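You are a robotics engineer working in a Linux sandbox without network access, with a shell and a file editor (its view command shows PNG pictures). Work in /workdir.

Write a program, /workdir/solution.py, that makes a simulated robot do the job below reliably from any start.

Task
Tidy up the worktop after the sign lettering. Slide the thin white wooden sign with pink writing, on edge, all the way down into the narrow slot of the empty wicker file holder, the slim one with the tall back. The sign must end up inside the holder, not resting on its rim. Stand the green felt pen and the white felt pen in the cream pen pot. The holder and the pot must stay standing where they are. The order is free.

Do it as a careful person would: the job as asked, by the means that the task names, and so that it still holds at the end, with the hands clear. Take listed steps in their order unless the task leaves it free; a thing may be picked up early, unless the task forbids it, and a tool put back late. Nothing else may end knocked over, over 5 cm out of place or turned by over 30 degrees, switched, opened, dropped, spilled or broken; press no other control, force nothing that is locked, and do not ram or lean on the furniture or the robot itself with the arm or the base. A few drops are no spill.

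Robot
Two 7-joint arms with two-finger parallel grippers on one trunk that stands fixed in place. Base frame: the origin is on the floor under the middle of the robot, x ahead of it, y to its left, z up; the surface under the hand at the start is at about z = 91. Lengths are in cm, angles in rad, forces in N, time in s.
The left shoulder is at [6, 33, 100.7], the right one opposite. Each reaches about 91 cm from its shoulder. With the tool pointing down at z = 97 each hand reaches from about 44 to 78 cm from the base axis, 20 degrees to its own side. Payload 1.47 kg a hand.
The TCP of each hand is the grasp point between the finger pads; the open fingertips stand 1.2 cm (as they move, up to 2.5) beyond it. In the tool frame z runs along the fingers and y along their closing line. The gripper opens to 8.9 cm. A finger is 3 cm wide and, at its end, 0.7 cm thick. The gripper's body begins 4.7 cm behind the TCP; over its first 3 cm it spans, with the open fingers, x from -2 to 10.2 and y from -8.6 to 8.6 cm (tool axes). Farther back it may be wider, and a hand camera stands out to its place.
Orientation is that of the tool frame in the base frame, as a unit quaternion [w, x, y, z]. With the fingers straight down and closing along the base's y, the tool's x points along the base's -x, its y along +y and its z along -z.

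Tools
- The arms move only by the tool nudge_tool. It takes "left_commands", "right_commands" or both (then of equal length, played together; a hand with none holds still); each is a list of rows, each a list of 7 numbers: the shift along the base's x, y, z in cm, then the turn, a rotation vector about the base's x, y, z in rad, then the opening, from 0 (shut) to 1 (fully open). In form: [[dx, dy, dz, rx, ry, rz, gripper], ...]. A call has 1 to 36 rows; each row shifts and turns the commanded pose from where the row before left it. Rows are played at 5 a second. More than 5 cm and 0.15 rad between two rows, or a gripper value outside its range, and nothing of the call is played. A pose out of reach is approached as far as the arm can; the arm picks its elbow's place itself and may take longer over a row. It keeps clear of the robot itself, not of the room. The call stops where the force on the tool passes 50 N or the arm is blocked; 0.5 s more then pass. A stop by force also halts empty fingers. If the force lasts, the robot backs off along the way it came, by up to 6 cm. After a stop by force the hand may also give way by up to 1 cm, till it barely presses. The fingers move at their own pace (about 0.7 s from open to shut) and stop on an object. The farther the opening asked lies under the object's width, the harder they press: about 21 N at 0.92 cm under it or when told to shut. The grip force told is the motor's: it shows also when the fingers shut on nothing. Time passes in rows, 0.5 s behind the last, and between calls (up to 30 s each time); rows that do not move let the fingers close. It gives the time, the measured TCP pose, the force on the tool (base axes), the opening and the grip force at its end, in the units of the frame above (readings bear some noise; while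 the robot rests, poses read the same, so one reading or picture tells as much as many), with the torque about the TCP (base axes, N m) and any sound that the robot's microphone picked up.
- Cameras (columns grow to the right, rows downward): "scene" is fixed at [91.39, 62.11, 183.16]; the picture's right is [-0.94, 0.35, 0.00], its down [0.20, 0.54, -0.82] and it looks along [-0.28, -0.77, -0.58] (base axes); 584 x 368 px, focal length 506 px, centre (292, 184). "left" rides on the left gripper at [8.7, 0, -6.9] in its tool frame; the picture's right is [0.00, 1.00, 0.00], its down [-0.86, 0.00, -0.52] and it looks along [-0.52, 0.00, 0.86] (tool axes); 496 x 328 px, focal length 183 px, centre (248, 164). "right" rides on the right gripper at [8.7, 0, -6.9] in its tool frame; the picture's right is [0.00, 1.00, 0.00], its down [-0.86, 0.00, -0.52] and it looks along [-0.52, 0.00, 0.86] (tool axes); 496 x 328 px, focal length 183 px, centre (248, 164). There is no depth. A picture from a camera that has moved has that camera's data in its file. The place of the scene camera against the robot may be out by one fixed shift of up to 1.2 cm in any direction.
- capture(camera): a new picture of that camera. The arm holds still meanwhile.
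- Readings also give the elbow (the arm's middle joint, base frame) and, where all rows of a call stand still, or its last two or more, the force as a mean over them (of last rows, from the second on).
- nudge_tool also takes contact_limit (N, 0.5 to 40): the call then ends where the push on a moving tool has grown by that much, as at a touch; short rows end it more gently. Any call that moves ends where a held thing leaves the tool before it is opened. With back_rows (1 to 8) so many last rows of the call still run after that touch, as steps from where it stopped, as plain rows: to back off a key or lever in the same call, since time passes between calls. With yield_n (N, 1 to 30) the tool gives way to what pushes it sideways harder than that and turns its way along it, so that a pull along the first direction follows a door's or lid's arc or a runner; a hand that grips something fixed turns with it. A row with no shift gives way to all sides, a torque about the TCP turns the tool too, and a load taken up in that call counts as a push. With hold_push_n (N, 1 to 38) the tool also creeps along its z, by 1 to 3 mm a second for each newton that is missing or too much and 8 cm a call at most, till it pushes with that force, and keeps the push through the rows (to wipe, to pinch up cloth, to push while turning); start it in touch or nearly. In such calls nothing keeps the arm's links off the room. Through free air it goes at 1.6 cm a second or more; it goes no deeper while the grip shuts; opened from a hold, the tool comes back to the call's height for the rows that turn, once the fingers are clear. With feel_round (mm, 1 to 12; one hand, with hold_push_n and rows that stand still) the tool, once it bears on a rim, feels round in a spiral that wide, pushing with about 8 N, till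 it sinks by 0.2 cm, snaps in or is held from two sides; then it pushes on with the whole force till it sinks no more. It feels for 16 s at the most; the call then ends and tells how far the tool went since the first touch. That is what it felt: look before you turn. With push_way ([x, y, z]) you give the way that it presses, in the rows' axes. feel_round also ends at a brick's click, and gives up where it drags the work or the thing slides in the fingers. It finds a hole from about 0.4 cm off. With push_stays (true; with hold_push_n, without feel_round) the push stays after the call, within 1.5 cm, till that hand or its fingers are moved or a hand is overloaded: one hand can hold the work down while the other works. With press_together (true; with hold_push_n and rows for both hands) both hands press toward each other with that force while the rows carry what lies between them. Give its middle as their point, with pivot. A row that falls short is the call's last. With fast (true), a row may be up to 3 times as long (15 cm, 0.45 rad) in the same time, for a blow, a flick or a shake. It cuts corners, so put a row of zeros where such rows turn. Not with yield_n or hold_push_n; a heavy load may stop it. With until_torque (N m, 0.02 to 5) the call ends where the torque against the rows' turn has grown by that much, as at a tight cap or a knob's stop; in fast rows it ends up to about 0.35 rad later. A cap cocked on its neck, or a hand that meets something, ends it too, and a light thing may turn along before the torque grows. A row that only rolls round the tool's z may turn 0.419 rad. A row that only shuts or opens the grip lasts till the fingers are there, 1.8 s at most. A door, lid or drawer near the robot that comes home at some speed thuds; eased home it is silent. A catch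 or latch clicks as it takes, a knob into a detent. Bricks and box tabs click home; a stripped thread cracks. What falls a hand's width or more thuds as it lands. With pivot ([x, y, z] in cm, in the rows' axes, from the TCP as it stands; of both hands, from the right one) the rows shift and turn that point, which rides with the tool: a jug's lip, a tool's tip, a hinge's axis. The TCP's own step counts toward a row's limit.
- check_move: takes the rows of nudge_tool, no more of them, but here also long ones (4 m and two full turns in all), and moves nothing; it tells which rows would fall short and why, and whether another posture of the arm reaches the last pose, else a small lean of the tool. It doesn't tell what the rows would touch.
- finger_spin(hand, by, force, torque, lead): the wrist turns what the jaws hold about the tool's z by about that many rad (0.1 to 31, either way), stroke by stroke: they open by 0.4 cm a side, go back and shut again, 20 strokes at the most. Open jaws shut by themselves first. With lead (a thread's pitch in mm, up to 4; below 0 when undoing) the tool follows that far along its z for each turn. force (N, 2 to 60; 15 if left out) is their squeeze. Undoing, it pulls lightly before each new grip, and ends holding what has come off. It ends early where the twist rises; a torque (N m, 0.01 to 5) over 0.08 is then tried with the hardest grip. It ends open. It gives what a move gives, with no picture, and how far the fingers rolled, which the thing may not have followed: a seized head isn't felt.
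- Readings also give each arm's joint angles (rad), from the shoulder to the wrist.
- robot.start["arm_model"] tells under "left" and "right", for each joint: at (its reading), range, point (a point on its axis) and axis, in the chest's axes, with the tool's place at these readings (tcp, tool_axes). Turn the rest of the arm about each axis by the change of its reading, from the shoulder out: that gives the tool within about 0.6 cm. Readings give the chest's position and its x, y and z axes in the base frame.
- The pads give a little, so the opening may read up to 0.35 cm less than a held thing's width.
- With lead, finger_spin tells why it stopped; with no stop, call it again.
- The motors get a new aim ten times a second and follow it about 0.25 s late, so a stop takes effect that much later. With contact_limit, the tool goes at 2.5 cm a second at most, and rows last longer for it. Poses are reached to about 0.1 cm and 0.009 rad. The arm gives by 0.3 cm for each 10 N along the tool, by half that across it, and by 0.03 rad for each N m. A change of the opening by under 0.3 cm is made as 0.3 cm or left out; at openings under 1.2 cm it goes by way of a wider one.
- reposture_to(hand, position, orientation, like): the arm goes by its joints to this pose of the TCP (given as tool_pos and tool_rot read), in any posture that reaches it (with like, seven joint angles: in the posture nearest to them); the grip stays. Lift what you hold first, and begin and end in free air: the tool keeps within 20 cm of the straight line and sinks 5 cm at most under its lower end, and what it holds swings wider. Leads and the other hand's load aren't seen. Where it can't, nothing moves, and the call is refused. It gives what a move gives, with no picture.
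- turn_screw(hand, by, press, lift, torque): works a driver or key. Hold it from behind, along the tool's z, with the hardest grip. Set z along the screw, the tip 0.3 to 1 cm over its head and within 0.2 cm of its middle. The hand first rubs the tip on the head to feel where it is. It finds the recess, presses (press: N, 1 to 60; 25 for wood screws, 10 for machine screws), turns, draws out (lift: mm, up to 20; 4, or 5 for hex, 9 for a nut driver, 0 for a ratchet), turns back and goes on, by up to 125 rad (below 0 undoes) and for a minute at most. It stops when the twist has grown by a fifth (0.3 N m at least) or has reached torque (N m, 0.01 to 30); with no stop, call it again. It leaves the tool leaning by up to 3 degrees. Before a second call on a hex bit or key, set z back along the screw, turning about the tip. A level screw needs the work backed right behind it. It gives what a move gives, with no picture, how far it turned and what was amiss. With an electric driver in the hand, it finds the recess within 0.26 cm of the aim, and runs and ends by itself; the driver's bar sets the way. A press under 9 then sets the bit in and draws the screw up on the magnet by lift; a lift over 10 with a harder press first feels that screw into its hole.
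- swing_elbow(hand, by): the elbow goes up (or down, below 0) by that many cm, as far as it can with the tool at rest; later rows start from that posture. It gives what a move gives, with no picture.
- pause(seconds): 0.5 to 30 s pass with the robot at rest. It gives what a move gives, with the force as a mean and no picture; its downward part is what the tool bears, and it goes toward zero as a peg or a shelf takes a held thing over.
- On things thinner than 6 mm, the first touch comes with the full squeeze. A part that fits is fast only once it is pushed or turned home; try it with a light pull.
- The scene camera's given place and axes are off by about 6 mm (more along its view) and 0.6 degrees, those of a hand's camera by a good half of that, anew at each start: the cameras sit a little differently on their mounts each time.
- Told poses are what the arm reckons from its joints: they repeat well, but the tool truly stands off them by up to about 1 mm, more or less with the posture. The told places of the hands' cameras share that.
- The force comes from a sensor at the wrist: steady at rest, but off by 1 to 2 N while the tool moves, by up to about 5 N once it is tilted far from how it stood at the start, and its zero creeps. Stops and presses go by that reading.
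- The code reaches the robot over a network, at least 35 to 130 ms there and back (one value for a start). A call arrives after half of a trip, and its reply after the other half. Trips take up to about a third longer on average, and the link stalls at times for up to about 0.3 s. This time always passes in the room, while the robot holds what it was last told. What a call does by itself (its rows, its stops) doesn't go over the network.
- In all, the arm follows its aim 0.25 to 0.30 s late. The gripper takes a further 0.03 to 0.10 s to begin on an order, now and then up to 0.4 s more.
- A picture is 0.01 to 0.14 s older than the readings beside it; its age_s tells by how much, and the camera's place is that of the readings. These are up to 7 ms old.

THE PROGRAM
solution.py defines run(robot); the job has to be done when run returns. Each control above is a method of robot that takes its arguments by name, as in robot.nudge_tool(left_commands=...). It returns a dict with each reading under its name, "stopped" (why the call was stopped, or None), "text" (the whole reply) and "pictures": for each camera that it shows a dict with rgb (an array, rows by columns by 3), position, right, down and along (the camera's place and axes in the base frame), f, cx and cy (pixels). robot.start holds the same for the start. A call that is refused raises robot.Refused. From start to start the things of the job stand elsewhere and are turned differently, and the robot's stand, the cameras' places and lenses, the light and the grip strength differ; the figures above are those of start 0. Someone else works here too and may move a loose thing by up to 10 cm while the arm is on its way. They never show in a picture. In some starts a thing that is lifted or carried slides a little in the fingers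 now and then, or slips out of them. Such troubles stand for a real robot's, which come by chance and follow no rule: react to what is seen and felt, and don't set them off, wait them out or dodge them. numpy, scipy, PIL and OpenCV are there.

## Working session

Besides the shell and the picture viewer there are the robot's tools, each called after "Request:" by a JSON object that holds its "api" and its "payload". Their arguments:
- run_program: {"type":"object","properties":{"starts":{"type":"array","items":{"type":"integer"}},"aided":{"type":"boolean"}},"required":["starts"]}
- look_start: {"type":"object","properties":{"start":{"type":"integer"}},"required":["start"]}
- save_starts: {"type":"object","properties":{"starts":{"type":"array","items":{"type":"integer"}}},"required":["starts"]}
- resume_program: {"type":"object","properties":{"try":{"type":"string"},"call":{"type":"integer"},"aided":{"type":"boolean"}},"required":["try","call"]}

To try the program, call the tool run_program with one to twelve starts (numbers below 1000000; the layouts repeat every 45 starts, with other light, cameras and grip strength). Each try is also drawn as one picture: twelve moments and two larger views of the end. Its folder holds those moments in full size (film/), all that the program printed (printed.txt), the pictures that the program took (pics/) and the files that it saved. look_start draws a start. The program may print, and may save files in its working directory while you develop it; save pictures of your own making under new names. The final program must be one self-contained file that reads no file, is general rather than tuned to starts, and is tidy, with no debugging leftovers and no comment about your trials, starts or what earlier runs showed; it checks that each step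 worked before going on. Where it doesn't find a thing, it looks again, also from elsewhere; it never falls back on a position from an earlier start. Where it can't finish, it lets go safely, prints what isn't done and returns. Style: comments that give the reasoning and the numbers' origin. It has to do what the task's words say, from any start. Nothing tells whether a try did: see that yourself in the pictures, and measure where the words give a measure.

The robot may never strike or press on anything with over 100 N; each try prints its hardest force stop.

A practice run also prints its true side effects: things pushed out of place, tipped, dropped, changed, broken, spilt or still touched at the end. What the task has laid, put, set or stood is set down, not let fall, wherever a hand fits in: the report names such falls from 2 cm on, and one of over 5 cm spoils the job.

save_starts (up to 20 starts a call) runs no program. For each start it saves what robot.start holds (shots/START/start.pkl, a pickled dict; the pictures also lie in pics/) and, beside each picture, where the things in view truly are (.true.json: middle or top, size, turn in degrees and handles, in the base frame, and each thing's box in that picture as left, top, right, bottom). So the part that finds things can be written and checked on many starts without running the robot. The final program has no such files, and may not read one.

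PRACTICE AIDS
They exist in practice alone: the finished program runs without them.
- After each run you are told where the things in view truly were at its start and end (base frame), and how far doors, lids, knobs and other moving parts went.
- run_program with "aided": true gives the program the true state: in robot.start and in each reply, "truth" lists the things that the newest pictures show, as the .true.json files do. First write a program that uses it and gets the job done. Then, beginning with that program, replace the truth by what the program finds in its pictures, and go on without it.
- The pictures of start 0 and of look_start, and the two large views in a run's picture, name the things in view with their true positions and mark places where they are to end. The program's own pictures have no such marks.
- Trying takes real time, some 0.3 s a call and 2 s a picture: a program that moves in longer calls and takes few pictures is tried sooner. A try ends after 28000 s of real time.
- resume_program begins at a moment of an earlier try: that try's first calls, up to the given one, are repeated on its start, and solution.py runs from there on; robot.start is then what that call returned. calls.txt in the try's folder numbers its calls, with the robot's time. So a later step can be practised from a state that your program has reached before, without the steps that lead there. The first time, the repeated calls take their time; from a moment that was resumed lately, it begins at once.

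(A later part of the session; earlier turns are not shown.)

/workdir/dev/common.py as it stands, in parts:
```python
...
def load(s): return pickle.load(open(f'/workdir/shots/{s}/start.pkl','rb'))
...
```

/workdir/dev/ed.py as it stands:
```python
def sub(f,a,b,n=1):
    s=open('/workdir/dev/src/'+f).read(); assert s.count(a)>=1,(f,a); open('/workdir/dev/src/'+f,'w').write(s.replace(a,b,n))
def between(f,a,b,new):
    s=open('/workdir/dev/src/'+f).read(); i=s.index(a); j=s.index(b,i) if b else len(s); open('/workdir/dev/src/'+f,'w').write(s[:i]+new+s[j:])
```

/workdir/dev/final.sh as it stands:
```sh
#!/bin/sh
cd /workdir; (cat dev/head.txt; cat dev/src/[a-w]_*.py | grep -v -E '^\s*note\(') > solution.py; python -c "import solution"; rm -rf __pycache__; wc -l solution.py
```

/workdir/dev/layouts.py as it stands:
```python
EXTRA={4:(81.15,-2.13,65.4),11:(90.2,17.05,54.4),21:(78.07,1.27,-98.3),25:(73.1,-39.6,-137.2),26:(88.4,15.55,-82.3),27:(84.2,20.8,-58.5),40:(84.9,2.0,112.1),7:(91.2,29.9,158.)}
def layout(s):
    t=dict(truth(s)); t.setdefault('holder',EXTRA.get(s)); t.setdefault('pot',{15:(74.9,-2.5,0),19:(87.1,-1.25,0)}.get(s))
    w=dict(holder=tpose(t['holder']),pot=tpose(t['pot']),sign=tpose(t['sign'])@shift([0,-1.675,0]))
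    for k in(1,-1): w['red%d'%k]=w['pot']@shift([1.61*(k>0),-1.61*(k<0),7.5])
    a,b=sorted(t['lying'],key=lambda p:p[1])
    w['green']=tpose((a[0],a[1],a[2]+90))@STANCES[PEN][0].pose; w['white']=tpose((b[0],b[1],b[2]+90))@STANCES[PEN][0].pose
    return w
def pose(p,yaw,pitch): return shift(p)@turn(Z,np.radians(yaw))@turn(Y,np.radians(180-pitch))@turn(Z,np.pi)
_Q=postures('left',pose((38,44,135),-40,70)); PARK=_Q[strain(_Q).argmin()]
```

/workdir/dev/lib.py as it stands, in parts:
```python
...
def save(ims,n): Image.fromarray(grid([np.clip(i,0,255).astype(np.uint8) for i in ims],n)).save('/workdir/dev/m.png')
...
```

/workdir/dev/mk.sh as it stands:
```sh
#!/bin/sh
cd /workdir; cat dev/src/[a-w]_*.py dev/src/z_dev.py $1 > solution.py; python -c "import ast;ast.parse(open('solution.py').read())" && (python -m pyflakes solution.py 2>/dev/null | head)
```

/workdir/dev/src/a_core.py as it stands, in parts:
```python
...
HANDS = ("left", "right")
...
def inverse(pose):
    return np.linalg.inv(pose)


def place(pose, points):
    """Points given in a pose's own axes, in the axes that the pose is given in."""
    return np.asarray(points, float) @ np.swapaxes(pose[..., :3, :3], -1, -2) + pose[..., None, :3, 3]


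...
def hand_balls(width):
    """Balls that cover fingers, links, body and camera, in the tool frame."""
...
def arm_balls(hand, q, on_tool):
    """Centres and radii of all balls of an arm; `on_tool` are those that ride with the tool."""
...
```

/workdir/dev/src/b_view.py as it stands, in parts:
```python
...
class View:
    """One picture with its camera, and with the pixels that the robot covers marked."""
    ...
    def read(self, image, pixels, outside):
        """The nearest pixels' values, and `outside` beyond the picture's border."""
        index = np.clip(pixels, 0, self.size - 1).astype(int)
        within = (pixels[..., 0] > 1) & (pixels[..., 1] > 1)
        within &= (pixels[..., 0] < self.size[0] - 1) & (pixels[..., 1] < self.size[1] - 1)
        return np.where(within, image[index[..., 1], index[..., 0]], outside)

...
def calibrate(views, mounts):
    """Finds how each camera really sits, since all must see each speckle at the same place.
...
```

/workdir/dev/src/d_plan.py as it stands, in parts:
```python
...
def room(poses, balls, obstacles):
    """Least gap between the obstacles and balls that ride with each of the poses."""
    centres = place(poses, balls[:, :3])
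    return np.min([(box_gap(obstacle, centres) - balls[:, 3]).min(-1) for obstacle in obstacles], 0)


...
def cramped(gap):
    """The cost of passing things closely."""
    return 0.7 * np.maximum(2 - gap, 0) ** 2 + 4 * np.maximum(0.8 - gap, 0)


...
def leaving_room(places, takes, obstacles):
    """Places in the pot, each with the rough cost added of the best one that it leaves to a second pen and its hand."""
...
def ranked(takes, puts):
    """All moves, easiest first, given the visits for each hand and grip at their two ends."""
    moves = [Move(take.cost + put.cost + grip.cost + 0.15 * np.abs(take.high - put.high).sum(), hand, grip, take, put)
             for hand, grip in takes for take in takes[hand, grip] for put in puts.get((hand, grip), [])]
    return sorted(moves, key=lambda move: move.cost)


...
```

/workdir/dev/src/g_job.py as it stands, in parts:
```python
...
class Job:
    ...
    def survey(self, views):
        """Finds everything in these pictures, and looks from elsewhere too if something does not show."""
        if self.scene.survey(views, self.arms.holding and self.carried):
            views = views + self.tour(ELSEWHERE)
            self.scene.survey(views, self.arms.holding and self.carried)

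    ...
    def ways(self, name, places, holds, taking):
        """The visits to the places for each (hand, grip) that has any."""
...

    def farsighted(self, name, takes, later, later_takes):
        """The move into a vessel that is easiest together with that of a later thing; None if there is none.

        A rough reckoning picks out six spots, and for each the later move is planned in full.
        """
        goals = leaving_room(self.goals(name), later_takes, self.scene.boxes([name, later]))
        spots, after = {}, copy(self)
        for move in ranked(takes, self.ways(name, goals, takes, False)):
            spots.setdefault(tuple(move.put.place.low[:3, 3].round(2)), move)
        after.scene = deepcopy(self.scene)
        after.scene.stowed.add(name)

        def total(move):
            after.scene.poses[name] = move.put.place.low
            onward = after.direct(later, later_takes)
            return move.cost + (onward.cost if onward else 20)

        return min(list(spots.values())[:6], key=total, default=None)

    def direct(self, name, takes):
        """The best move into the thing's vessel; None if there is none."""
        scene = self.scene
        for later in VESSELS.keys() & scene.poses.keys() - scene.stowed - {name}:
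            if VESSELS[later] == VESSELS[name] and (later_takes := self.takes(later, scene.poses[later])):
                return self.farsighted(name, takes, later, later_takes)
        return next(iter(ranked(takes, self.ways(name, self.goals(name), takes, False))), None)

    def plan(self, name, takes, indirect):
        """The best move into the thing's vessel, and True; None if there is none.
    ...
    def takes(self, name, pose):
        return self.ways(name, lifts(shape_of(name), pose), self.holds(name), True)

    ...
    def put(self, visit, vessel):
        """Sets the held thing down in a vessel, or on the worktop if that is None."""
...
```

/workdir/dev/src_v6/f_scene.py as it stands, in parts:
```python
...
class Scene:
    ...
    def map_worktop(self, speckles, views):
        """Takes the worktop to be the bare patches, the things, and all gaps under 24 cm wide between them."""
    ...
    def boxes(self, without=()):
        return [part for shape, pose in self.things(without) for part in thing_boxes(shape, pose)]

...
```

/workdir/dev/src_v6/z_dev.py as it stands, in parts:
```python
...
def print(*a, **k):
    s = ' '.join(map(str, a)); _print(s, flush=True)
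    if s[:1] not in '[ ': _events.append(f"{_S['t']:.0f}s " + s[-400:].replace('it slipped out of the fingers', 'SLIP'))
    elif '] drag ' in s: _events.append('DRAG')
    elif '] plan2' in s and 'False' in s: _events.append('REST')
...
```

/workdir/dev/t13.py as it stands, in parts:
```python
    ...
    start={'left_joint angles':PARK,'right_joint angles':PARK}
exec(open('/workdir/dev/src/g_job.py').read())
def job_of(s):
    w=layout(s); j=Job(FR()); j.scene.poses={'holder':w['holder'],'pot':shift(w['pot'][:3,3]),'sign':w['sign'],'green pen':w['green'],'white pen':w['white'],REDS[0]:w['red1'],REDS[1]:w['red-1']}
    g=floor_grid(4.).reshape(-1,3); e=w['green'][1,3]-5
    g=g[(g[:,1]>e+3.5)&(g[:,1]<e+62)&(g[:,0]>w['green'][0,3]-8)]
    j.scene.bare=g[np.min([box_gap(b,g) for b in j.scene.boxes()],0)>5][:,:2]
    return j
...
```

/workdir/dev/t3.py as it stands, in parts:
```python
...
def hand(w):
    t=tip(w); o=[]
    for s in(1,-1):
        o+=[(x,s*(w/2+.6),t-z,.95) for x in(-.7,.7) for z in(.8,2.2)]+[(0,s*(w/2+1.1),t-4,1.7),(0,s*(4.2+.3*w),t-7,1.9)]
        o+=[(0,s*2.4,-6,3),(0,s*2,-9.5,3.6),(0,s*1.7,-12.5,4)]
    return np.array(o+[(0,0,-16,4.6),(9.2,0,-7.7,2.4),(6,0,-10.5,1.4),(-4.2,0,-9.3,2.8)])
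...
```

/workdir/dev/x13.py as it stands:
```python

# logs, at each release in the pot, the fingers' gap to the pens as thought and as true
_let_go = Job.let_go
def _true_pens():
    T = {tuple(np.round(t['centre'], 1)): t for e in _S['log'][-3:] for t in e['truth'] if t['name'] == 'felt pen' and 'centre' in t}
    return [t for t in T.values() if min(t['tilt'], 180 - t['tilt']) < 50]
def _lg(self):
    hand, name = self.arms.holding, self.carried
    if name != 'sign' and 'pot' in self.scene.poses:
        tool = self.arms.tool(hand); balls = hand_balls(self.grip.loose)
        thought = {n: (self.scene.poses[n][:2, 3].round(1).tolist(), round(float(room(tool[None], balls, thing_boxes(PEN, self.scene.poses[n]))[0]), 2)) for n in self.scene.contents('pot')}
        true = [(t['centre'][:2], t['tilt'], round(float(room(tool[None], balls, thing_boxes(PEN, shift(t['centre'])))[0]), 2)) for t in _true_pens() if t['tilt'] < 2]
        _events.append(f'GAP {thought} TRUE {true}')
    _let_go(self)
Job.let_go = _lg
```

```bash
cd /workdir; python - <<'E'
exec(open('/workdir/dev/ed.py').read())
f='g_job.py'
between(f,'    def farsighted(self','    def direct(self','''    def farsighted(self, name, takes, later, later_takes):
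        """The move into a vessel that is easiest together with that of a later thing; None if there is none.

        A rough reckoning ranks the spots. For up to eight the later move is
        planned in full, till even an easy one (of cost 3) would gain nothing.
        """
        goals = leaving_room(self.goals(name), later_takes, self.scene.boxes([name, later]))
        spots, after, best, least = {}, copy(self), None, np.inf
        for move in ranked(takes, self.ways(name, goals, takes, False)):
            spots.setdefault(tuple(move.put.place.low[:3, 3].round(2)), move)
        after.scene = deepcopy(self.scene)
        after.scene.stowed.add(name)
        for move in list(spots.values())[:8]:
            if move.cost + 3 < least:
                after.scene.poses[name] = move.put.place.low
                onward = after.direct(later, later_takes)
                if (total := move.cost + (onward.cost if onward else 20)) < least:
                    best, least = move, total
        return best

''')
sub('d_plan.py','+ 4 * np.maximum(0.8 - gap, 0)','+ 8 * np.maximum(0.8 - gap, 0)')
E
cat > dev/t63.py <<'E'
exec(open("/workdir/dev/t41.py").read().split("\ndef one")[0])
def one(s):
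    j=job_of(s); S=j.scene; out=[]
    for pen in ('green pen','white pen'):
        G=S.goals(pen); S.poses[pen]=min(G,key=lambda p:p.cost).low; S.stowed.add(pen)
    for k in (4,8):
        globals()['cramped']=lambda gap: 0.7*np.maximum(2-gap,0)**2+k*np.maximum(0.8-gap,0)
        p=j.plan('sign',j.takes('sign',S.poses['sign']),False)
        if not p: out.append('NONE'); continue
        m=p[0]; B=S.boxes(['sign'])
        out.append(f"{m.cost:4.1f} {m.hand[0]} w{m.grip.held} pc{m.put.place.cost} g{room((m.put.place.low@m.grip.pose)[None],hand_balls(m.grip.loose),B)[0]:.1f}")
    return f"{s:2d} "+' | '.join(out)
if __name__=='__main__':
    import multiprocessing as mp
    with mp.Pool(2) as pool:
        for r in pool.imap(one,list(map(int,sys.argv[1:]))): print(r,flush=True)
E
timeout 280 python dev/t41.py 5 15 17 18 19 25 27 28 38 42 44 11 26 33; timeout 280 python dev/t63.py $(seq 0 44) | awk '$2!=$8'
```

```text
 5 g  3.9 r0.50  r 1.2 b106 g1.2 h1.3 | w  2.1 r0.25  r 1.2 b181 g0.4/0.8 h1.7 30s
15 g  5.3 r0.00U r 1.2 b135 g1.5 h0.9 | w  5.1 r0.25  r 1.6 b210 g0.7/0.5 h1.3 19s
17 g  2.9 r0.00  r 1.2 b 82 g0.8 h1.2 | w  2.4 r0.25  r 1.2 b172 g0.6/1.0 h3.2 20s
18 g  4.8 r0.00  r 1.6 b143 g1.8 h1.1 | w  3.0 r0.00  r 1.2 b 83 g0.4/1.6 h1.4 33s
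19 g  2.4 r0.00  r 1.2 b 90 g0.9 h1.4 | w  2.3 r0.25  r 1.2 b180 g0.6/0.8 h2.4 14s
25 g  3.7 r0.25  r 1.2 b 84 g0.8 h0.9 | w  2.8 r0.25  r 1.2 b174 g0.5/0.9 h1.3 16s
27 g  5.3 l0.25  r 0.7 b116 g0.9 h0.8 | w  3.4 l0.25  r 1.6 b191 g0.5/0.9 h1.3 60s
28 g 11.7 r0.50  r 1.6 b212 g0.5 h0.5 | w 12.8 r0.25  r 1.6 b317 g0.1/0.2 h1.3 8s
38 g  5.7 r0.00  r 1.6 b136 g1.9 h0.9 | w  3.1 r0.25  r 1.2 b 76 g0.4/1.5 h1.1 19s
42 g 10.7 r0.00  r 1.6 b103 g1.4 h0.8 | w  8.4 r0.00  r-0.0 b 58 g0.3/0.5 h0.8 23s
44 g  4.8 r0.25  r 0.7 b195 g0.5 h0.8 | w  2.1 r0.00  r 1.2 b 90 g0.5/1.6 h0.9 30s
11 g  2.2 r0.00  r 1.2 b185 g0.7 h1.3 | w  1.9 r0.25  r 1.2 b 95 g0.6/1.7 h2.3 40s
26 g  4.0 r0.00  r 1.2 b154 g1.3 h1.5 | w  2.6 r0.25  r 1.2 b 79 g0.4/1.5 h1.2 18s
33 g  3.2 r0.00  r 1.2 b159 g1.2 h1.6 | w  2.6 r0.00  r 1.2 b 84 g0.4/1.6 h1.6 17s
 2 NONE | NONE
 4  6.5 r w2.7 pc1 g0.4 |  8.3 r w2.7 pc1 g0.4
 6  6.6 l w0.4 pc1 g0.6 |  7.5 l w0.4 pc1 g0.6
11 NONE | NONE
14  6.5 l w2.7 pc1 g0.6 |  7.2 l w2.7 pc1 g0.6
31  4.2 l w2.7 pc0 g1.5 |  5.3 l w2.7 pc0 g1.5
34 NONE | NONE
40 NONE | NONE
```

```bash
cd /workdir; cat > dev/x14.py <<'E'

# resumes with a pen already in the right hand, from the first pictures of an earlier try
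def _begin(self):
    L = pickle.load(open('/workdir/runs/039_start1016/log.pkl', 'rb'))[:10]
    def rb(st):
        b = [arm_balls(h, st[h + '_joint angles'], hand_balls(st[h + '_opening'])) for h in HANDS]
        return np.vstack([x[0] for x in b]), np.concatenate([x[1] for x in b])
    views = [View(e['name'], e['pic'], self.arms.mounts, rb(e['st'])) for e in L]
    speckles = calibrate(views, self.arms.mounts); self.scene.survey(views); self.scene.map_worktop(speckles, views)
    self.arms.asked = dict.fromkeys(HANDS, 0)
    self.arms.holding, self.carried, self.planned_cost = 'right', 'green pen', 2.6
    tool = self.arms.tool('right')
    self.grip = max(self.grips['green pen'][:2], key=lambda g: (tool @ inverse(g.pose))[Z, Z])
    self.scene.handled.add('green pen')
Job.begin = _begin
E
cat dev/x13.py dev/x14.py > /tmp/x.py; sh dev/mk.sh /tmp/x.py
```

```text
(no output)
```

Request:
{"api": "resume_program", "payload": {"try": "036_start1016", "call": 77, "aided": true}}

```text
start 1016: the program ran to its end; ended at 687 s after 408 calls; force stops 0; side effects: none; picture: runs/040_start1016/film.png
truly, at the start (base frame, cm): felt pen middle [60.5, -16.0, 91.5], turned 0.0 degrees; band pot top [82.2, 2.2, 91.4], turned -169.0 degrees; felt pen middle [57.0, -12.1, 91.5], turned 0.0 degrees; wooden plaque middle [67.9, 23.8, 98.7], turned 100.0 degrees
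truly, at the end (base frame, cm): felt pen middle [84.4, 0.7, 98.5], turned 123.0 degrees; band pot top [82.2, 2.2, 91.4], turned -170.0 degrees; felt pen middle [81.3, -0.2, 98.4], turned -61.0 degrees; wooden plaque middle [86.3, 18.4, 99.1], turned 25.0 degrees
truly, parts that move: peninsula cupboard door turns from 0 (shut) to 88 (open) degrees: 0 at the start, 0 to 0 on the way, 0 at the end
                                                                                                                                                                                                                                                                                                                                                                                                                                                                                                                                                                                                                                                                                                                                                                                                                                                                                                                                                                                                                                                                                                                                                                                                                                                                                                                                                                                                                                                                                                                                                                                                                                                                                                                                                                                                                                                                                                                                                                                0s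 The green pen: this grip does not serve to bring it there.|GAP {'red pen 1': ([80.5, 2.0], 7.57), 'red pen 2': ([82.1, 3.7], 9.82)} TRUE [([80.6, 1.9], 0, 7.65), ([81.9, 3.8], 0, 9.67)]|GAP {'red pen 1': ([80.5, 2.1], 1.6), 'red pen 2': ([82.3, 3.7], 2.12)} TRUE [([80.7, 1.9], 0, 1.34), ([81.9, 3.8], 0, 2.42), ([80.6, 1.9], 0, 1.39)]|GAP {'green pen': ([84.2, 0.7], 3.26), 'red pen 1': ([82.3, 3.6], 3.2), 'red pen 2': ([80.6, 2.0], 1.19)} TRUE [([80.6, 1.9], 0, 1.11), ([81.9, 3.8], 0, 3.28)]|410s The sign: SLIP.|REST|504s The sign: it has slid in the fingers.|REST 
END  cpu 142 pics 128
```

```bash
cd /workdir; sh dev/final.sh; rm -rf dev/src_v7; cp -r dev/src dev/src_v7; awk 'length>120' solution.py | head; python -m pyflakes solution.py 2>&1 | head; grep -n "note\|truth\|open(" solution.py
```

```text
1717 solution.py
python3.13: No module named pyflakes
```

Request:
{"api": "run_program", "payload": {"starts": [2000,2004,2008,2012,2016,2022,2026,2030,2034,2040,2044,2052]}}

```text
start 2000: the program ran to its end; ended at 322 s after 249 calls; force stops 0; side effects: none; picture: runs/041_start2000/film.png
truly, at the start (base frame, cm): felt pen middle [45.6, -11.7, 91.5], turned -45.0 degrees; band pot top [73.1, -32.1, 91.4], turned 82.0 degrees; felt pen middle [45.9, -6.4, 91.5], turned -45.0 degrees; wooden plaque middle [75.3, 31.9, 98.7], turned 26.0 degrees; leaflet basket middle [67.8, 4.7, 105.8], turned 120.0 degrees; felt pen middle [73.3, -30.5, 98.5], turned 172.0 degrees
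truly, at the end (base frame, cm): felt pen middle [71.2, -33.9, 98.4], turned 35.0 degrees; band pot top [73.1, -32.1, 91.4], turned 82.0 degrees; felt pen middle [70.6, -30.9, 98.5], turned 42.0 degrees; wooden plaque middle [67.0, 8.0, 99.0], turned 16.0 degrees
truly, parts that move: peninsula cupboard door turns from 0 (shut) to 88 (open) degrees: 0 at the start, 0 to 0 on the way, 0 at the end

start 2004: the program ran to its end; ended at 305 s after 248 calls; force stops 0; side effects: none; picture: runs/041_start2004/film.png
truly, at the start (base frame, cm): felt pen middle [60.5, -21.0, 91.5], turned 0.0 degrees; band pot top [88.9, -6.6, 91.4], turned 86.0 degrees; felt pen middle [57.0, -17.1, 91.5], turned 0.0 degrees; wooden plaque middle [54.3, 22.5, 98.7], turned -127.0 degrees; leaflet basket top [81.7, 17.8, 91.6], turned -155.0 degrees
truly, at the end (base frame, cm): felt pen middle [88.7, -9.2, 98.4], turned 110.0 degrees; band pot top [88.9, -6.6, 91.4], turned 86.0 degrees; felt pen middle [86.3, -6.5, 98.4], turned -79.0 degrees; wooden plaque middle [83.2, 18.7, 99.3], turned -79.0 degrees; leaflet basket top [81.7, 17.8, 91.6], turned -155.0 degrees
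truly, parts that move: peninsula cupboard door turns from 0 (shut) to 88 (open) degrees: 0 at the start, 0 to 0 on the way, 0 at the end

start 2008: the program ran to its end; ended at 302 s after 262 calls; force stops 0; side effects: none; picture: runs/041_start2008/film.png
truly, at the start (base frame, cm): felt pen middle [60.5, -16.0, 91.5], turned 0.0 degrees; felt pen middle [57.0, -12.1, 91.5], turned 0.0 degrees; wooden plaque middle [46.5, 29.0, 98.7], turned -8.0 degrees; leaflet basket top [59.3, 9.2, 91.6], turned 35.0 degrees; leaflet basket middle [59.3, 9.2, 105.8], turned 35.0 degrees
truly, at the end (base frame, cm): felt pen middle [84.8, 4.8, 98.5], turned 125.0 degrees; band pot top [86.0, 2.6, 91.4], turned -77.0 degrees; felt pen middle [84.7, 0.4, 98.4], turned 114.0 degrees; wooden plaque middle [61.4, 9.3, 99.3], turned -69.0 degrees
truly, parts that move: peninsula cupboard door turns from 0 (shut) to 88 (open) degrees: 0 at the start, 0 to 0 on the way, 0 at the end

start 2012: the program ran to its end; ended at 337 s after 253 calls; force stops 0; side effects: none; picture: runs/041_start2012/film.png
truly, at the start (base frame, cm): felt pen middle [45.5, -31.0, 91.5], turned 0.0 degrees; band pot top [74.4, -21.1, 91.4], turned -51.0 degrees; felt pen middle [42.0, -27.1, 91.5], turned 0.0 degrees; wooden plaque middle [35.1, 13.2, 98.7], turned 153.0 degrees; leaflet basket top [61.1, 12.9, 91.6], turned 132.0 degrees; leaflet basket middle [61.1, 12.9, 105.8], turned 132.0 degrees; felt pen middle [73.2, -22.1, 98.5], turned 39.0 degrees; felt pen middle [75.4, -22.3, 98.5], turned 39.0 degrees
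truly, at the end (base frame, cm): felt pen middle [74.2, -18.7, 98.4], turned 58.0 degrees; band pot top [74.4, -21.1, 91.4], turned -50.0 degrees; felt pen middle [72.7, -19.1, 98.4], turned -63.0 degrees; wooden plaque middle [62.3, 11.9, 99.3], turned -152.0 degrees; leaflet basket top [61.1, 12.9, 91.6], turned 132.0 degrees
truly, parts that move: peninsula cupboard door turns from 0 (shut) to 88 (open) degrees: 0 at the start, 0 to 0 on the way, 0 at the end

start 2016: the program ran to its end; ended at 451 s after 348 calls; force stops 0; side effects: none; picture: runs/041_start2016/film.png
truly, at the start (base frame, cm): felt pen middle [60.5, -21.0, 91.5], turned 0.0 degrees; band pot top [68.9, -20.3, 91.4], turned -20.0 degrees; felt pen middle [57.0, -17.1, 91.5], turned 0.0 degrees; wooden plaque middle [69.3, 23.8, 98.7], turned 88.0 degrees; felt pen middle [68.4, -21.8, 98.5], turned 70.0 degrees; felt pen middle [70.4, -20.8, 98.5], turned 70.0 degrees; pen pot middle [68.9, -20.3, 96.0], turned -20.0 degrees
truly, at the end (base frame, cm): felt pen middle [66.4, -19.7, 98.4], turned -72.0 degrees; band pot top [68.9, -20.3, 91.4], turned -20.0 degrees; felt pen middle [68.9, -17.9, 98.3], turned -142.0 degrees; wooden plaque middle [79.9, 12.7, 99.3], turned 60.0 degrees
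truly, parts that move: peninsula cupboard door turns from 0 (shut) to 88 (open) degrees: 0 at the start, 0 to 0 on the way, 0 at the end
The green pen: the green pen has been moved by 6 cm.
The white pen: it slipped out of the fingers.

start 2022: the program ran to its end; ended at 528 s after 401 calls; force stops 0; side effects: none; picture: runs/041_start2022/film.png
truly, at the start (base frame, cm): felt pen middle [55.5, -16.0, 91.5], turned 0.0 degrees; band pot top [79.8, -2.6, 91.4], turned -118.0 degrees; felt pen middle [52.0, -12.1, 91.5], turned 0.0 degrees; wooden plaque middle [75.8, 17.6, 98.7], turned 28.0 degrees; leaflet basket top [53.5, 3.3, 91.6], turned -88.0 degrees; leaflet basket middle [53.5, 3.3, 105.8], turned -88.0 degrees
truly, at the end (base frame, cm): felt pen middle [81.4, -1.3, 98.2], turned 2.0 degrees; band pot top [79.8, -2.5, 91.4], turned -118.0 degrees; felt pen middle [81.8, -4.5, 98.5], turned 145.0 degrees; wooden plaque middle [53.5, 1.8, 99.3], turned -164.0 degrees
truly, parts that move: peninsula cupboard door turns from 0 (shut) to 88 (open) degrees: 0 at the start, 0 to 0 on the way, 0 at the end
The green pen: this grip does not serve to bring it there.
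In setting the green pen aside: it slipped out of the fingers.
The sign: it slipped out of the fingers.

start 2026: the program ran to its end; ended at 374 s after 298 calls; force stops 0; side effects: none; picture: runs/041_start2026/film.png
truly, at the start (base frame, cm): felt pen middle [60.5, -21.0, 91.5], turned 0.0 degrees; band pot top [76.7, -9.4, 91.4], turned -169.0 degrees; felt pen middle [57.0, -17.1, 91.5], turned 0.0 degrees; wooden plaque middle [51.7, 30.7, 98.7], turned 54.0 degrees; leaflet basket top [80.1, 8.6, 91.6], turned -5.0 degrees
truly, at the end (base frame, cm): felt pen middle [76.8, -12.0, 98.4], turned -79.0 degrees; band pot top [76.7, -9.4, 91.4], turned -168.0 degrees; felt pen middle [79.3, -9.5, 98.4], turned -17.0 degrees; wooden plaque middle [78.4, 7.8, 99.3], turned 99.0 degrees
truly, parts that move: peninsula cupboard door turns from 0 (shut) to 88 (open) degrees: 0 at the start, 0 to 0 on the way, 0 at the end
The green pen: the green pen has been moved by 6 cm.

start 2030: the program ran to its end; ended at 400 s after 292 calls; force stops 0; side effects: none; picture: runs/041_start2030/film.png
truly, at the start (base frame, cm): felt pen middle [55.5, -16.0, 91.5], turned 0.0 degrees; band pot top [78.0, 0.1, 91.4], turned -31.0 degrees; felt pen middle [52.0, -12.1, 91.5], turned 0.0 degrees; wooden plaque middle [45.6, 23.4, 98.7], turned -123.0 degrees; leaflet basket top [75.6, 20.7, 91.6], turned -36.0 degrees; leaflet basket middle [75.6, 20.7, 105.8], turned -36.0 degrees
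truly, at the end (base frame, cm): felt pen middle [75.7, -0.7, 98.4], turned 93.0 degrees; band pot top [78.0, 0.1, 91.4], turned -31.0 degrees; felt pen middle [76.0, 1.4, 98.3], turned -70.0 degrees; wooden plaque middle [76.7, 19.5, 99.3], turned -112.0 degrees; leaflet basket top [75.6, 20.7, 91.6], turned -36.0 degrees
truly, parts that move: peninsula cupboard door turns from 0 (shut) to 88 (open) degrees: 0 at the start, 0 to 0 on the way, 0 at the end
The green pen: the green pen has been moved by 10 cm.

start 2034: the program ran to its end; ended at 1099 s after 771 calls; force stops 0; side effects: none; picture: runs/041_start2034/film.png
truly, at the start (base frame, cm): felt pen middle [50.5, -16.0, 91.5], turned 0.0 degrees; band pot top [87.1, -4.5, 91.4], turned 56.0 degrees; felt pen middle [47.0, -12.1, 91.5], turned 0.0 degrees; wooden plaque middle [66.1, 18.3, 98.7], turned 124.0 degrees; leaflet basket middle [46.9, 13.6, 105.8], turned 16.0 degrees
truly, at the end (base frame, cm): felt pen middle [85.3, -6.3, 98.4], turned 85.0 degrees; band pot top [87.1, -4.5, 91.4], turned 56.0 degrees; felt pen middle [85.3, -2.6, 98.5], turned 116.0 degrees; wooden plaque middle [45.7, 12.2, 99.3], turned 120.0 degrees
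truly, parts that move: peninsula cupboard door turns from 0 (shut) to 88 (open) degrees: 0 at the start, 0 to 0 on the way, 0 at the end
The green pen: the green pen has been moved by 8 cm.
The sign: it slipped out of the fingers.
The sign: it slipped out of the fingers.
The sign: it slipped out of the fingers.
The green pen: it slipped out of the fingers.
The sign: the sign has been moved by 9 cm.
The sign: the sign has been moved by 8 cm.
The sign: it slipped out of the fingers.
The sign: the sign has been moved by 8 cm.

start 2040: the program ran to its end; ended at 310 s after 264 calls; force stops 0; side effects: none; picture: runs/041_start2040/film.png
truly, at the start (base frame, cm): felt pen middle [50.5, -26.0, 91.5], turned 0.0 degrees; felt pen middle [47.0, -22.1, 91.5], turned 0.0 degrees; wooden plaque middle [64.2, 24.4, 98.7], turned -176.0 degrees; leaflet basket middle [54.0, 1.0, 105.8], turned 167.0 degrees; felt pen middle [73.3, -2.6, 98.5], turned -80.0 degrees
truly, at the end (base frame, cm): felt pen middle [77.3, -3.6, 98.4], turned 131.0 degrees; band pot top [74.9, -2.3, 91.4], turned -170.0 degrees; felt pen middle [74.3, -4.9, 98.4], turned 177.0 degrees; wooden plaque middle [56.9, -0.2, 98.9], turned -119.0 degrees
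truly, parts that move: peninsula cupboard door turns from 0 (shut) to 88 (open) degrees: 0 at the start, 0 to 0 on the way, 0 at the end

start 2044: the program ran to its end; ended at 311 s after 254 calls; force stops 0; side effects: none; picture: runs/041_start2044/film.png
truly, at the start (base frame, cm): felt pen middle [55.5, -11.0, 91.5], turned 0.0 degrees; band pot top [87.5, -2.5, 91.4], turned 63.0 degrees; felt pen middle [52.0, -7.1, 91.5], turned 0.0 degrees; wooden plaque middle [49.9, 39.3, 98.7], turned -127.0 degrees; leaflet basket top [42.9, 15.8, 91.6], turned -101.0 degrees; leaflet basket middle [42.9, 15.8, 105.8], turned -101.0 degrees
truly, at the end (base frame, cm): felt pen middle [86.2, -4.7, 98.4], turned 114.0 degrees; band pot top [87.5, -2.5, 91.4], turned 63.0 degrees; felt pen middle [85.3, -1.3, 98.5], turned 120.0 degrees; wooden plaque middle [42.5, 14.2, 99.3], turned -177.0 degrees
truly, parts that move: peninsula cupboard door turns from 0 (shut) to 88 (open) degrees: 0 at the start, 0 to 0 on the way, 0 at the end

start 2052: the program ran to its end; ended at 822 s after 574 calls; force stops 0; side effects: none; picture: runs/041_start2052/film.png
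truly, at the start (base frame, cm): felt pen middle [60.5, -16.0, 91.5], turned 0.0 degrees; band pot top [77.7, -3.4, 91.4], turned -101.0 degrees; felt pen middle [57.0, -12.1, 91.5], turned 0.0 degrees; wooden plaque middle [65.6, 27.6, 98.7], turned 83.0 degrees
truly, at the end (base frame, cm): felt pen middle [77.1, -0.7, 98.5], turned -125.0 degrees; band pot top [77.7, -3.4, 91.4], turned -100.0 degrees; felt pen middle [75.5, -4.6, 98.5], turned -75.0 degrees; wooden plaque middle [82.9, 21.7, 99.3], turned 39.0 degrees
truly, parts that move: peninsula cupboard door turns from 0 (shut) to 88 (open) degrees: 0 at the start, 0 to 0 on the way, 0 at the end
The green pen: it slipped out of the fingers.
The green pen: the green pen has been moved by 6 cm.
The white pen: it slipped out of the fingers.
The sign: it slipped out of the fingers.
The green pen: it slipped out of the fingers.
```

```bash
cd /workdir; cat > dev/ends.py <<'E'
import sys,glob,numpy as np,cv2
from PIL import Image
ims=[]
for d in sorted(glob.glob(f'runs/{sys.argv[1]}_*')):
    f=sorted(glob.glob(d+'/pics/*_scene.png'))[-1]
    im=np.array(Image.open(f).convert('RGB')); cv2.putText(im,d[5:],(5,22),0,0.7,(255,255,0),2); ims.append(im)
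while len(ims)%3: ims.append(ims[0]*0)
Image.fromarray(np.vstack([np.hstack(ims[i:i+3]) for i in range(0,len(ims),3)])).save('dev/m.png')
E
python dev/ends.py 041; python - <<'E'
exec(open('/workdir/dev/lib.py').read()); exec(open('/workdir/dev/layouts.py').read())
for s,p in {2000:(67.0,8.0,99.0),2004:(83.2,18.7,99.3),2008:(61.4,9.3,99.3),2012:(62.3,11.9,99.3),2016:(79.9,12.7,99.3),2022:(53.5,1.8,99.3),2026:(78.4,7.8,99.3),2030:(76.7,19.5,99.3),2034:(45.7,12.2,99.3),2040:(56.9,-0.2,98.9),2044:(42.5,14.2,99.3),2052:(82.9,21.7,99.3)}.items():
    print(s,s%45,place(inverse(layout(s%45)['holder']),[p])[0])
E
```

```text
2000 20 [ 3.26 -0.96  8.  ]
2004 24 [-1.74 -0.18  8.3 ]
2008 28 [ 1.78 -1.12  8.3 ]
2012 32 [-1.55 -0.22  8.3 ]
2016 36 [ 1.51 -0.92  8.3 ]
2022 42 [ 1.5  -0.05  8.3 ]
2026 1 [-1.62 -0.95  8.3 ]
2030 5 [ 1.6  -0.32  8.3 ]
2034 9 [-1.54 -1.02  8.3 ]
2040 15 [-3.1   0.52  7.9 ]
2044 19 [ 1.65 -0.09  8.3 ]
2052 27 [-1.45 -0.64  8.3 ]
```

View /workdir/dev/m.png

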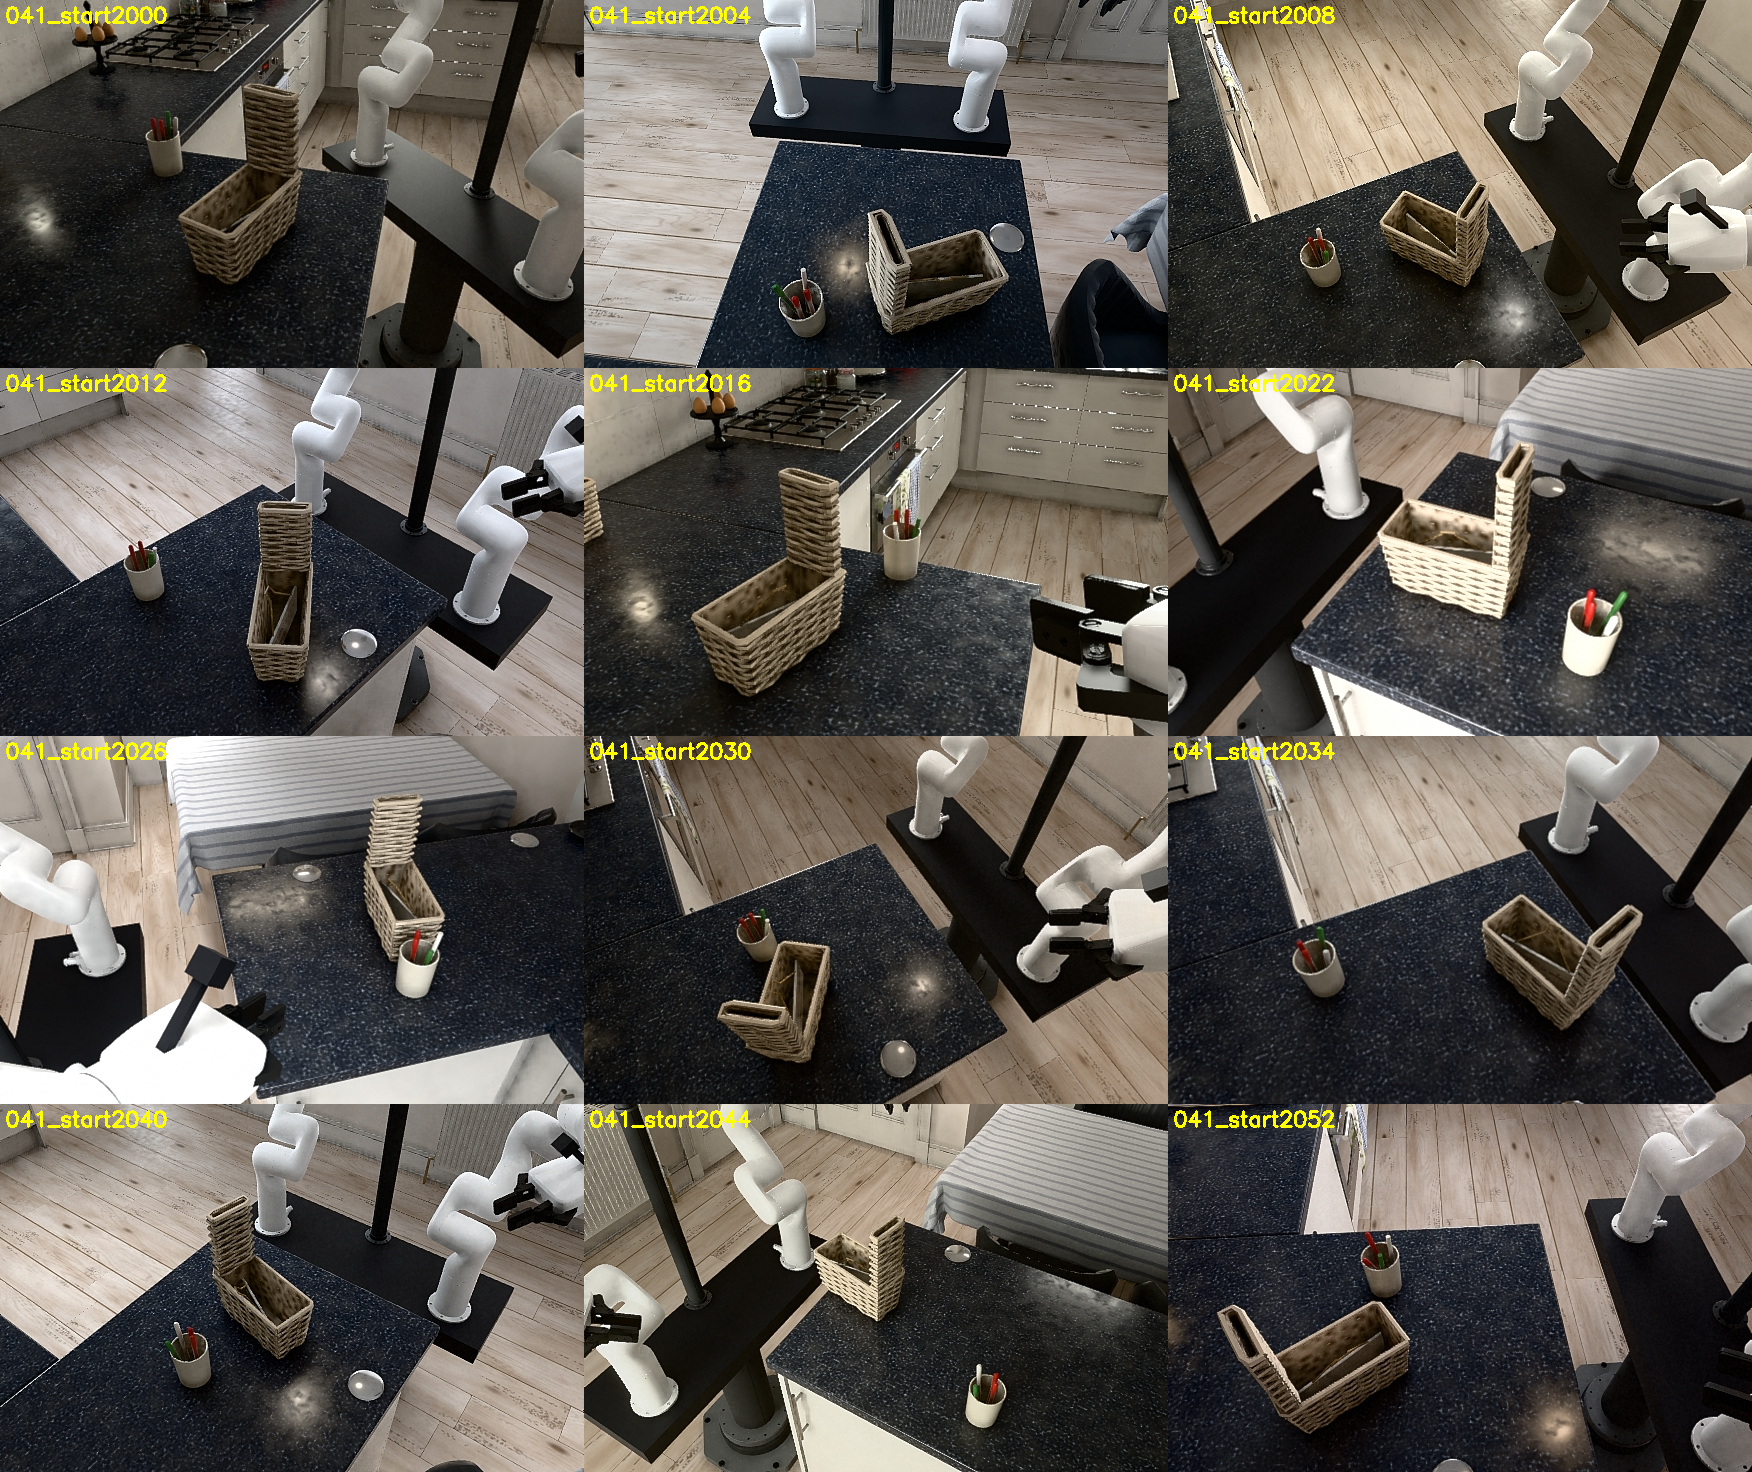

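View /workdir/runs/041_start2034/film.png

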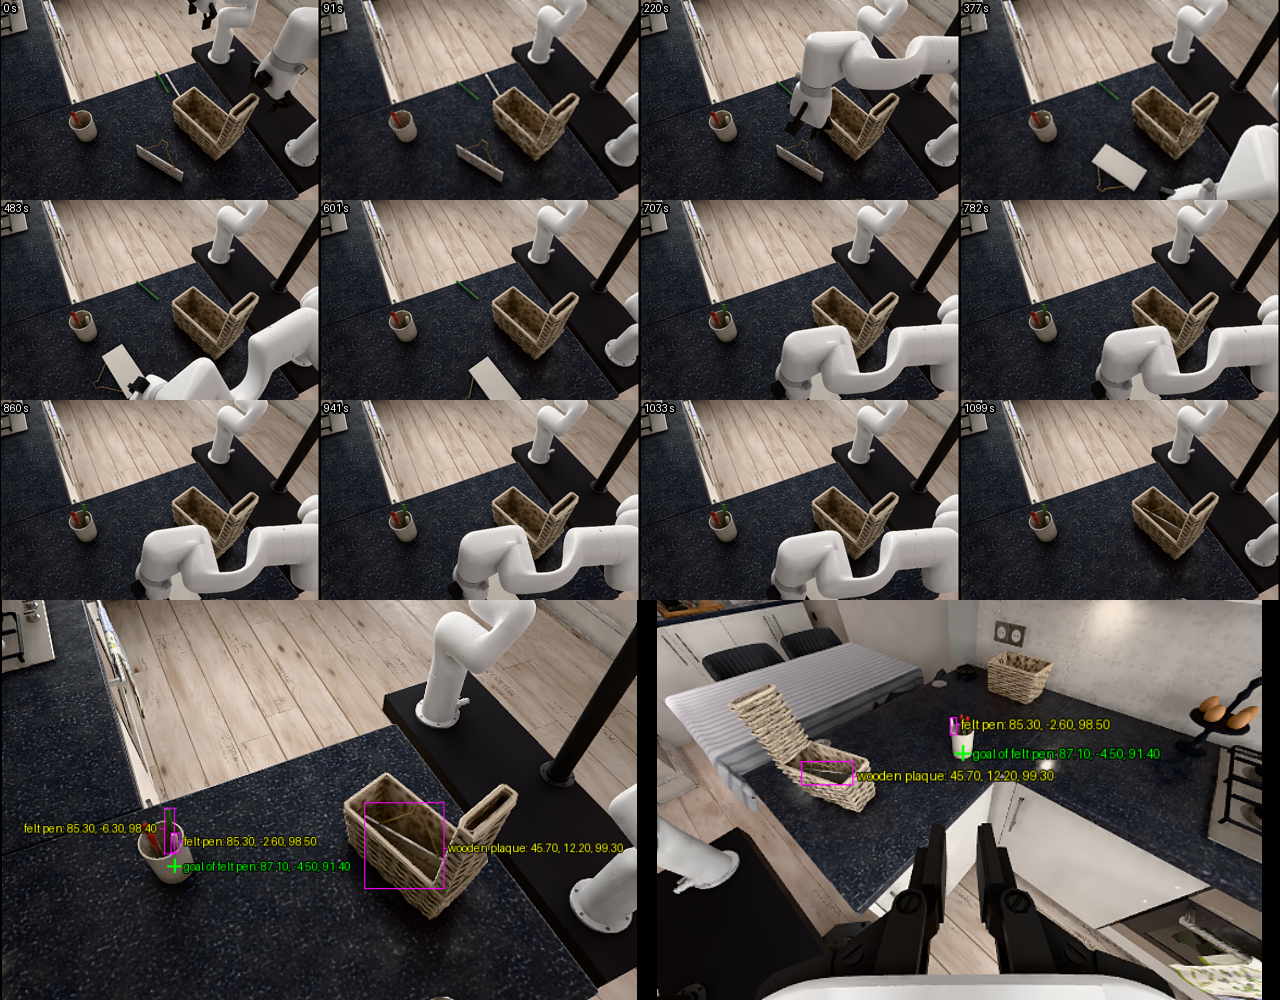

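```bash
cd /workdir; awk '{print $1,$2,$4}' runs/041_start2034/calls.txt | awk '{if($3!=p){printf "%s@%s:%s ", $1,$2,substr($3,1,3)}; p=$3}' | fold -w 200; ls runs/041_start2034/pics/*scene.png | wc -l
```

```text
1@1.5:nud 5@7.3:rep 14@18.2:cap 15@19.6:rep 18@22.3:cap 19@23.7:rep 22@26.6:cap 23@27.8:rep 31@37.9:cap 32@39.2:rep 35@41.9:cap 36@43.4:rep 39@46.2:cap 41@63.6:nud 42@65.0:rep 47@70.7:cap 50@72.5:nud 
52@74.6:cap 55@76.3:nud 57@80.0:pau 58@82.5:nud 59@83.8:rep 61@85.2:cap 62@86.5:rep 65@89.2:cap 66@90.7:rep 69@93.5:cap 70@95.0:rep 76@102.0:cap 77@103.3:rep 80@106.0:cap 81@107.6:rep 84@110.5:cap 86@
123.8:nud 87@125.3:rep 92@131.1:cap 95@132.8:nud 97@134.9:cap 100@136.9:nud 102@139.0:cap 105@146.6:rep 120@160.2:cap 123@161.5:nud 126@170.6:cap 129@172.4:nud 131@175.8:rep 136@181.4:cap 137@182.7:re
p 140@185.4:cap 141@186.9:rep 144@189.8:cap 145@191.3:rep 151@198.1:cap 152@199.4:rep 155@202.3:cap 156@203.8:rep 159@206.6:cap 161@213.7:nud 162@215.1:rep 166@220.2:cap 169@223.4:nud 171@225.5:cap 17
4@228.1:nud 176@231.9:pau 177@232.0:cap 180@238.9:rep 183@241.5:cap 184@242.9:rep 187@245.6:cap 188@247.0:rep 191@249.9:cap 192@251.4:rep 197@257.4:cap 198@258.8:rep 201@261.5:cap 202@262.9:rep 205@26
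5.8:cap 207@276.9:nud 208@279.2:rep 215@287.0:cap 218@293.8:nud 220@295.9:cap 223@302.9:nud 225@305.0:cap 228@308.3:rep 229@310.4:pau 230@312.8:nud 231@312.9:cap 234@321.2:rep 243@332.2:cap 244@333.8:
rep 247@336.6:cap 248@338.2:rep 251@341.1:cap 252@342.6:rep 257@348.7:cap 258@350.1:rep 261@352.8:cap 262@354.3:rep 265@357.2:cap 267@373.2:nud 268@375.1:rep 272@379.5:cap 275@386.8:nud 277@388.7:cap 
280@396.3:nud 282@398.4:cap 285@409.6:rep 299@424.9:pau 300@425.0:cap 303@432.8:rep 306@435.7:cap 307@437.0:rep 310@441.7:cap 311@443.3:rep 316@448.4:cap 317@450.0:rep 322@455.9:cap 323@457.3:rep 326@
460.0:cap 327@461.4:rep 330@464.3:cap 332@475.4:nud 333@476.9:rep 338@482.8:cap 341@491.4:nud 345@505.7:rep 350@511.8:cap 351@513.2:rep 355@516.9:cap 356@518.3:rep 359@522.1:cap 360@523.6:rep 365@529.
5:cap 366@531.0:rep 369@533.7:cap 370@535.1:rep 373@538.0:cap 375@550.2:nud 376@551.6:rep 381@557.2:cap 384@558.9:nud 386@560.9:cap 389@562.8:nud 391@566.4:pau 392@569.0:nud 393@569.1:cap 396@570.8:re
p 399@573.3:cap 400@574.6:rep 403@577.4:cap 404@578.8:rep 407@581.7:cap 408@583.1:rep 414@590.7:cap 415@591.6:rep 419@595.6:cap 420@597.8:rep 423@600.6:cap 425@613.3:nud 426@615.5:rep 431@621.0:cap 43
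4@623.5:nud 436@625.4:cap 439@627.3:nud 441@629.3:cap 444@631.6:rep 457@643.4:cap 460@644.5:nud 463@653.7:cap 466@655.4:nud 468@658.9:rep 473@664.7:cap 474@666.1:rep 477@668.8:cap 478@670.2:rep 481@67
3.1:cap 482@674.6:rep 488@682.1:cap 489@683.5:rep 492@686.2:cap 493@687.6:rep 496@691.3:cap 498@701.1:nud 499@703.3:rep 503@707.3:cap 506@713.6:nud 508@715.5:cap 511@721.8:nud 513@725.5:pau 514@728.0:
nud 515@729.8:rep 523@740.0:cap 524@741.4:rep 527@744.0:cap 528@745.6:rep 531@749.3:cap 532@750.8:rep 537@756.7:cap 538@758.1:rep 541@760.8:cap 542@762.2:rep 545@765.1:cap 547@775.4:nud 548@777.0:rep 
552@781.8:cap 555@788.1:nud 557@790.1:cap 560@797.1:nud 562@801.5:pau 563@804.1:nud 564@806.4:rep 573@819.2:cap 574@820.5:rep 577@823.3:cap 578@824.7:rep 581@827.6:cap 582@829.1:rep 587@835.2:cap 588@
836.5:rep 591@839.3:cap 592@840.7:rep 595@843.6:cap 597@854.3:nud 598@855.8:rep 602@859.8:cap 605@866.3:nud 607@868.4:cap 610@875.6:nud 612@879.4:pau 613@882.0:nud 614@882.1:cap 617@889.3:rep 626@900.
3:cap 627@901.7:rep 630@904.4:cap 631@905.9:rep 634@908.7:cap 635@910.2:rep 640@916.3:cap 641@917.7:rep 644@920.4:cap 645@921.9:rep 648@924.7:cap 650@935.0:nud 651@936.7:rep 655@940.6:cap 658@947.7:nu
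d 660@949.6:cap 663@956.1:nud 665@959.8:pau 666@962.5:nud 667@964.1:rep 675@974.3:cap 676@975.6:rep 679@978.4:cap 680@979.8:rep 683@982.6:cap 684@984.2:rep 689@990.1:cap 690@991.5:rep 693@994.2:cap 69
4@995.6:rep 697@998.5:cap 699@1008.3:nud 700@1009.9:rep 704@1014.6:cap 707@1022.0:nud 709@1023.9:cap 712@1030.7:nud 714@1032.8:cap 717@1035.5:rep 732@1051.8:cap 735@1053.9:nud 738@1062.2:cap 741@1064.
6:nud 743@1068.2:rep 748@1074.2:cap 749@1075.5:rep 752@1078.3:cap 753@1080.5:rep 756@1083.3:cap 757@1084.8:rep 762@1090.8:cap 763@1092.2:rep 766@1094.9:cap 767@1096.4:rep 770@1099.2:cap 56
```

```bash
cd /workdir; python - <<'E'
import glob,os,numpy as np,cv2
from PIL import Image
d='runs/041_start2034/'
calls=[l.split() for l in open(d+'calls.txt') if 'capture' in l]
fs=sorted(glob.glob(d+'pics/*.png'))[3:]
print(len(calls),len(fs))
m={int(c[0]):f for c,f in zip(calls,fs)}
sel=[504,509,508,558,608,661,710,715]
ims=[]
for k in [504,509,510,553,558,557,603,608,607,656,661,660,705,710,715]:
    im=cv2.resize(np.array(Image.open(m[k]).convert('RGB')),(584,380)); cv2.putText(im,f'{k} '+os.path.basename(m[k]),(5,22),0,0.7,(255,255,0),2); ims.append(im)
Image.fromarray(np.vstack([np.hstack(ims[i:i+3]) for i in range(0,len(ims),3)])).save('dev/m.png')
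E
```

```text
221 221
```

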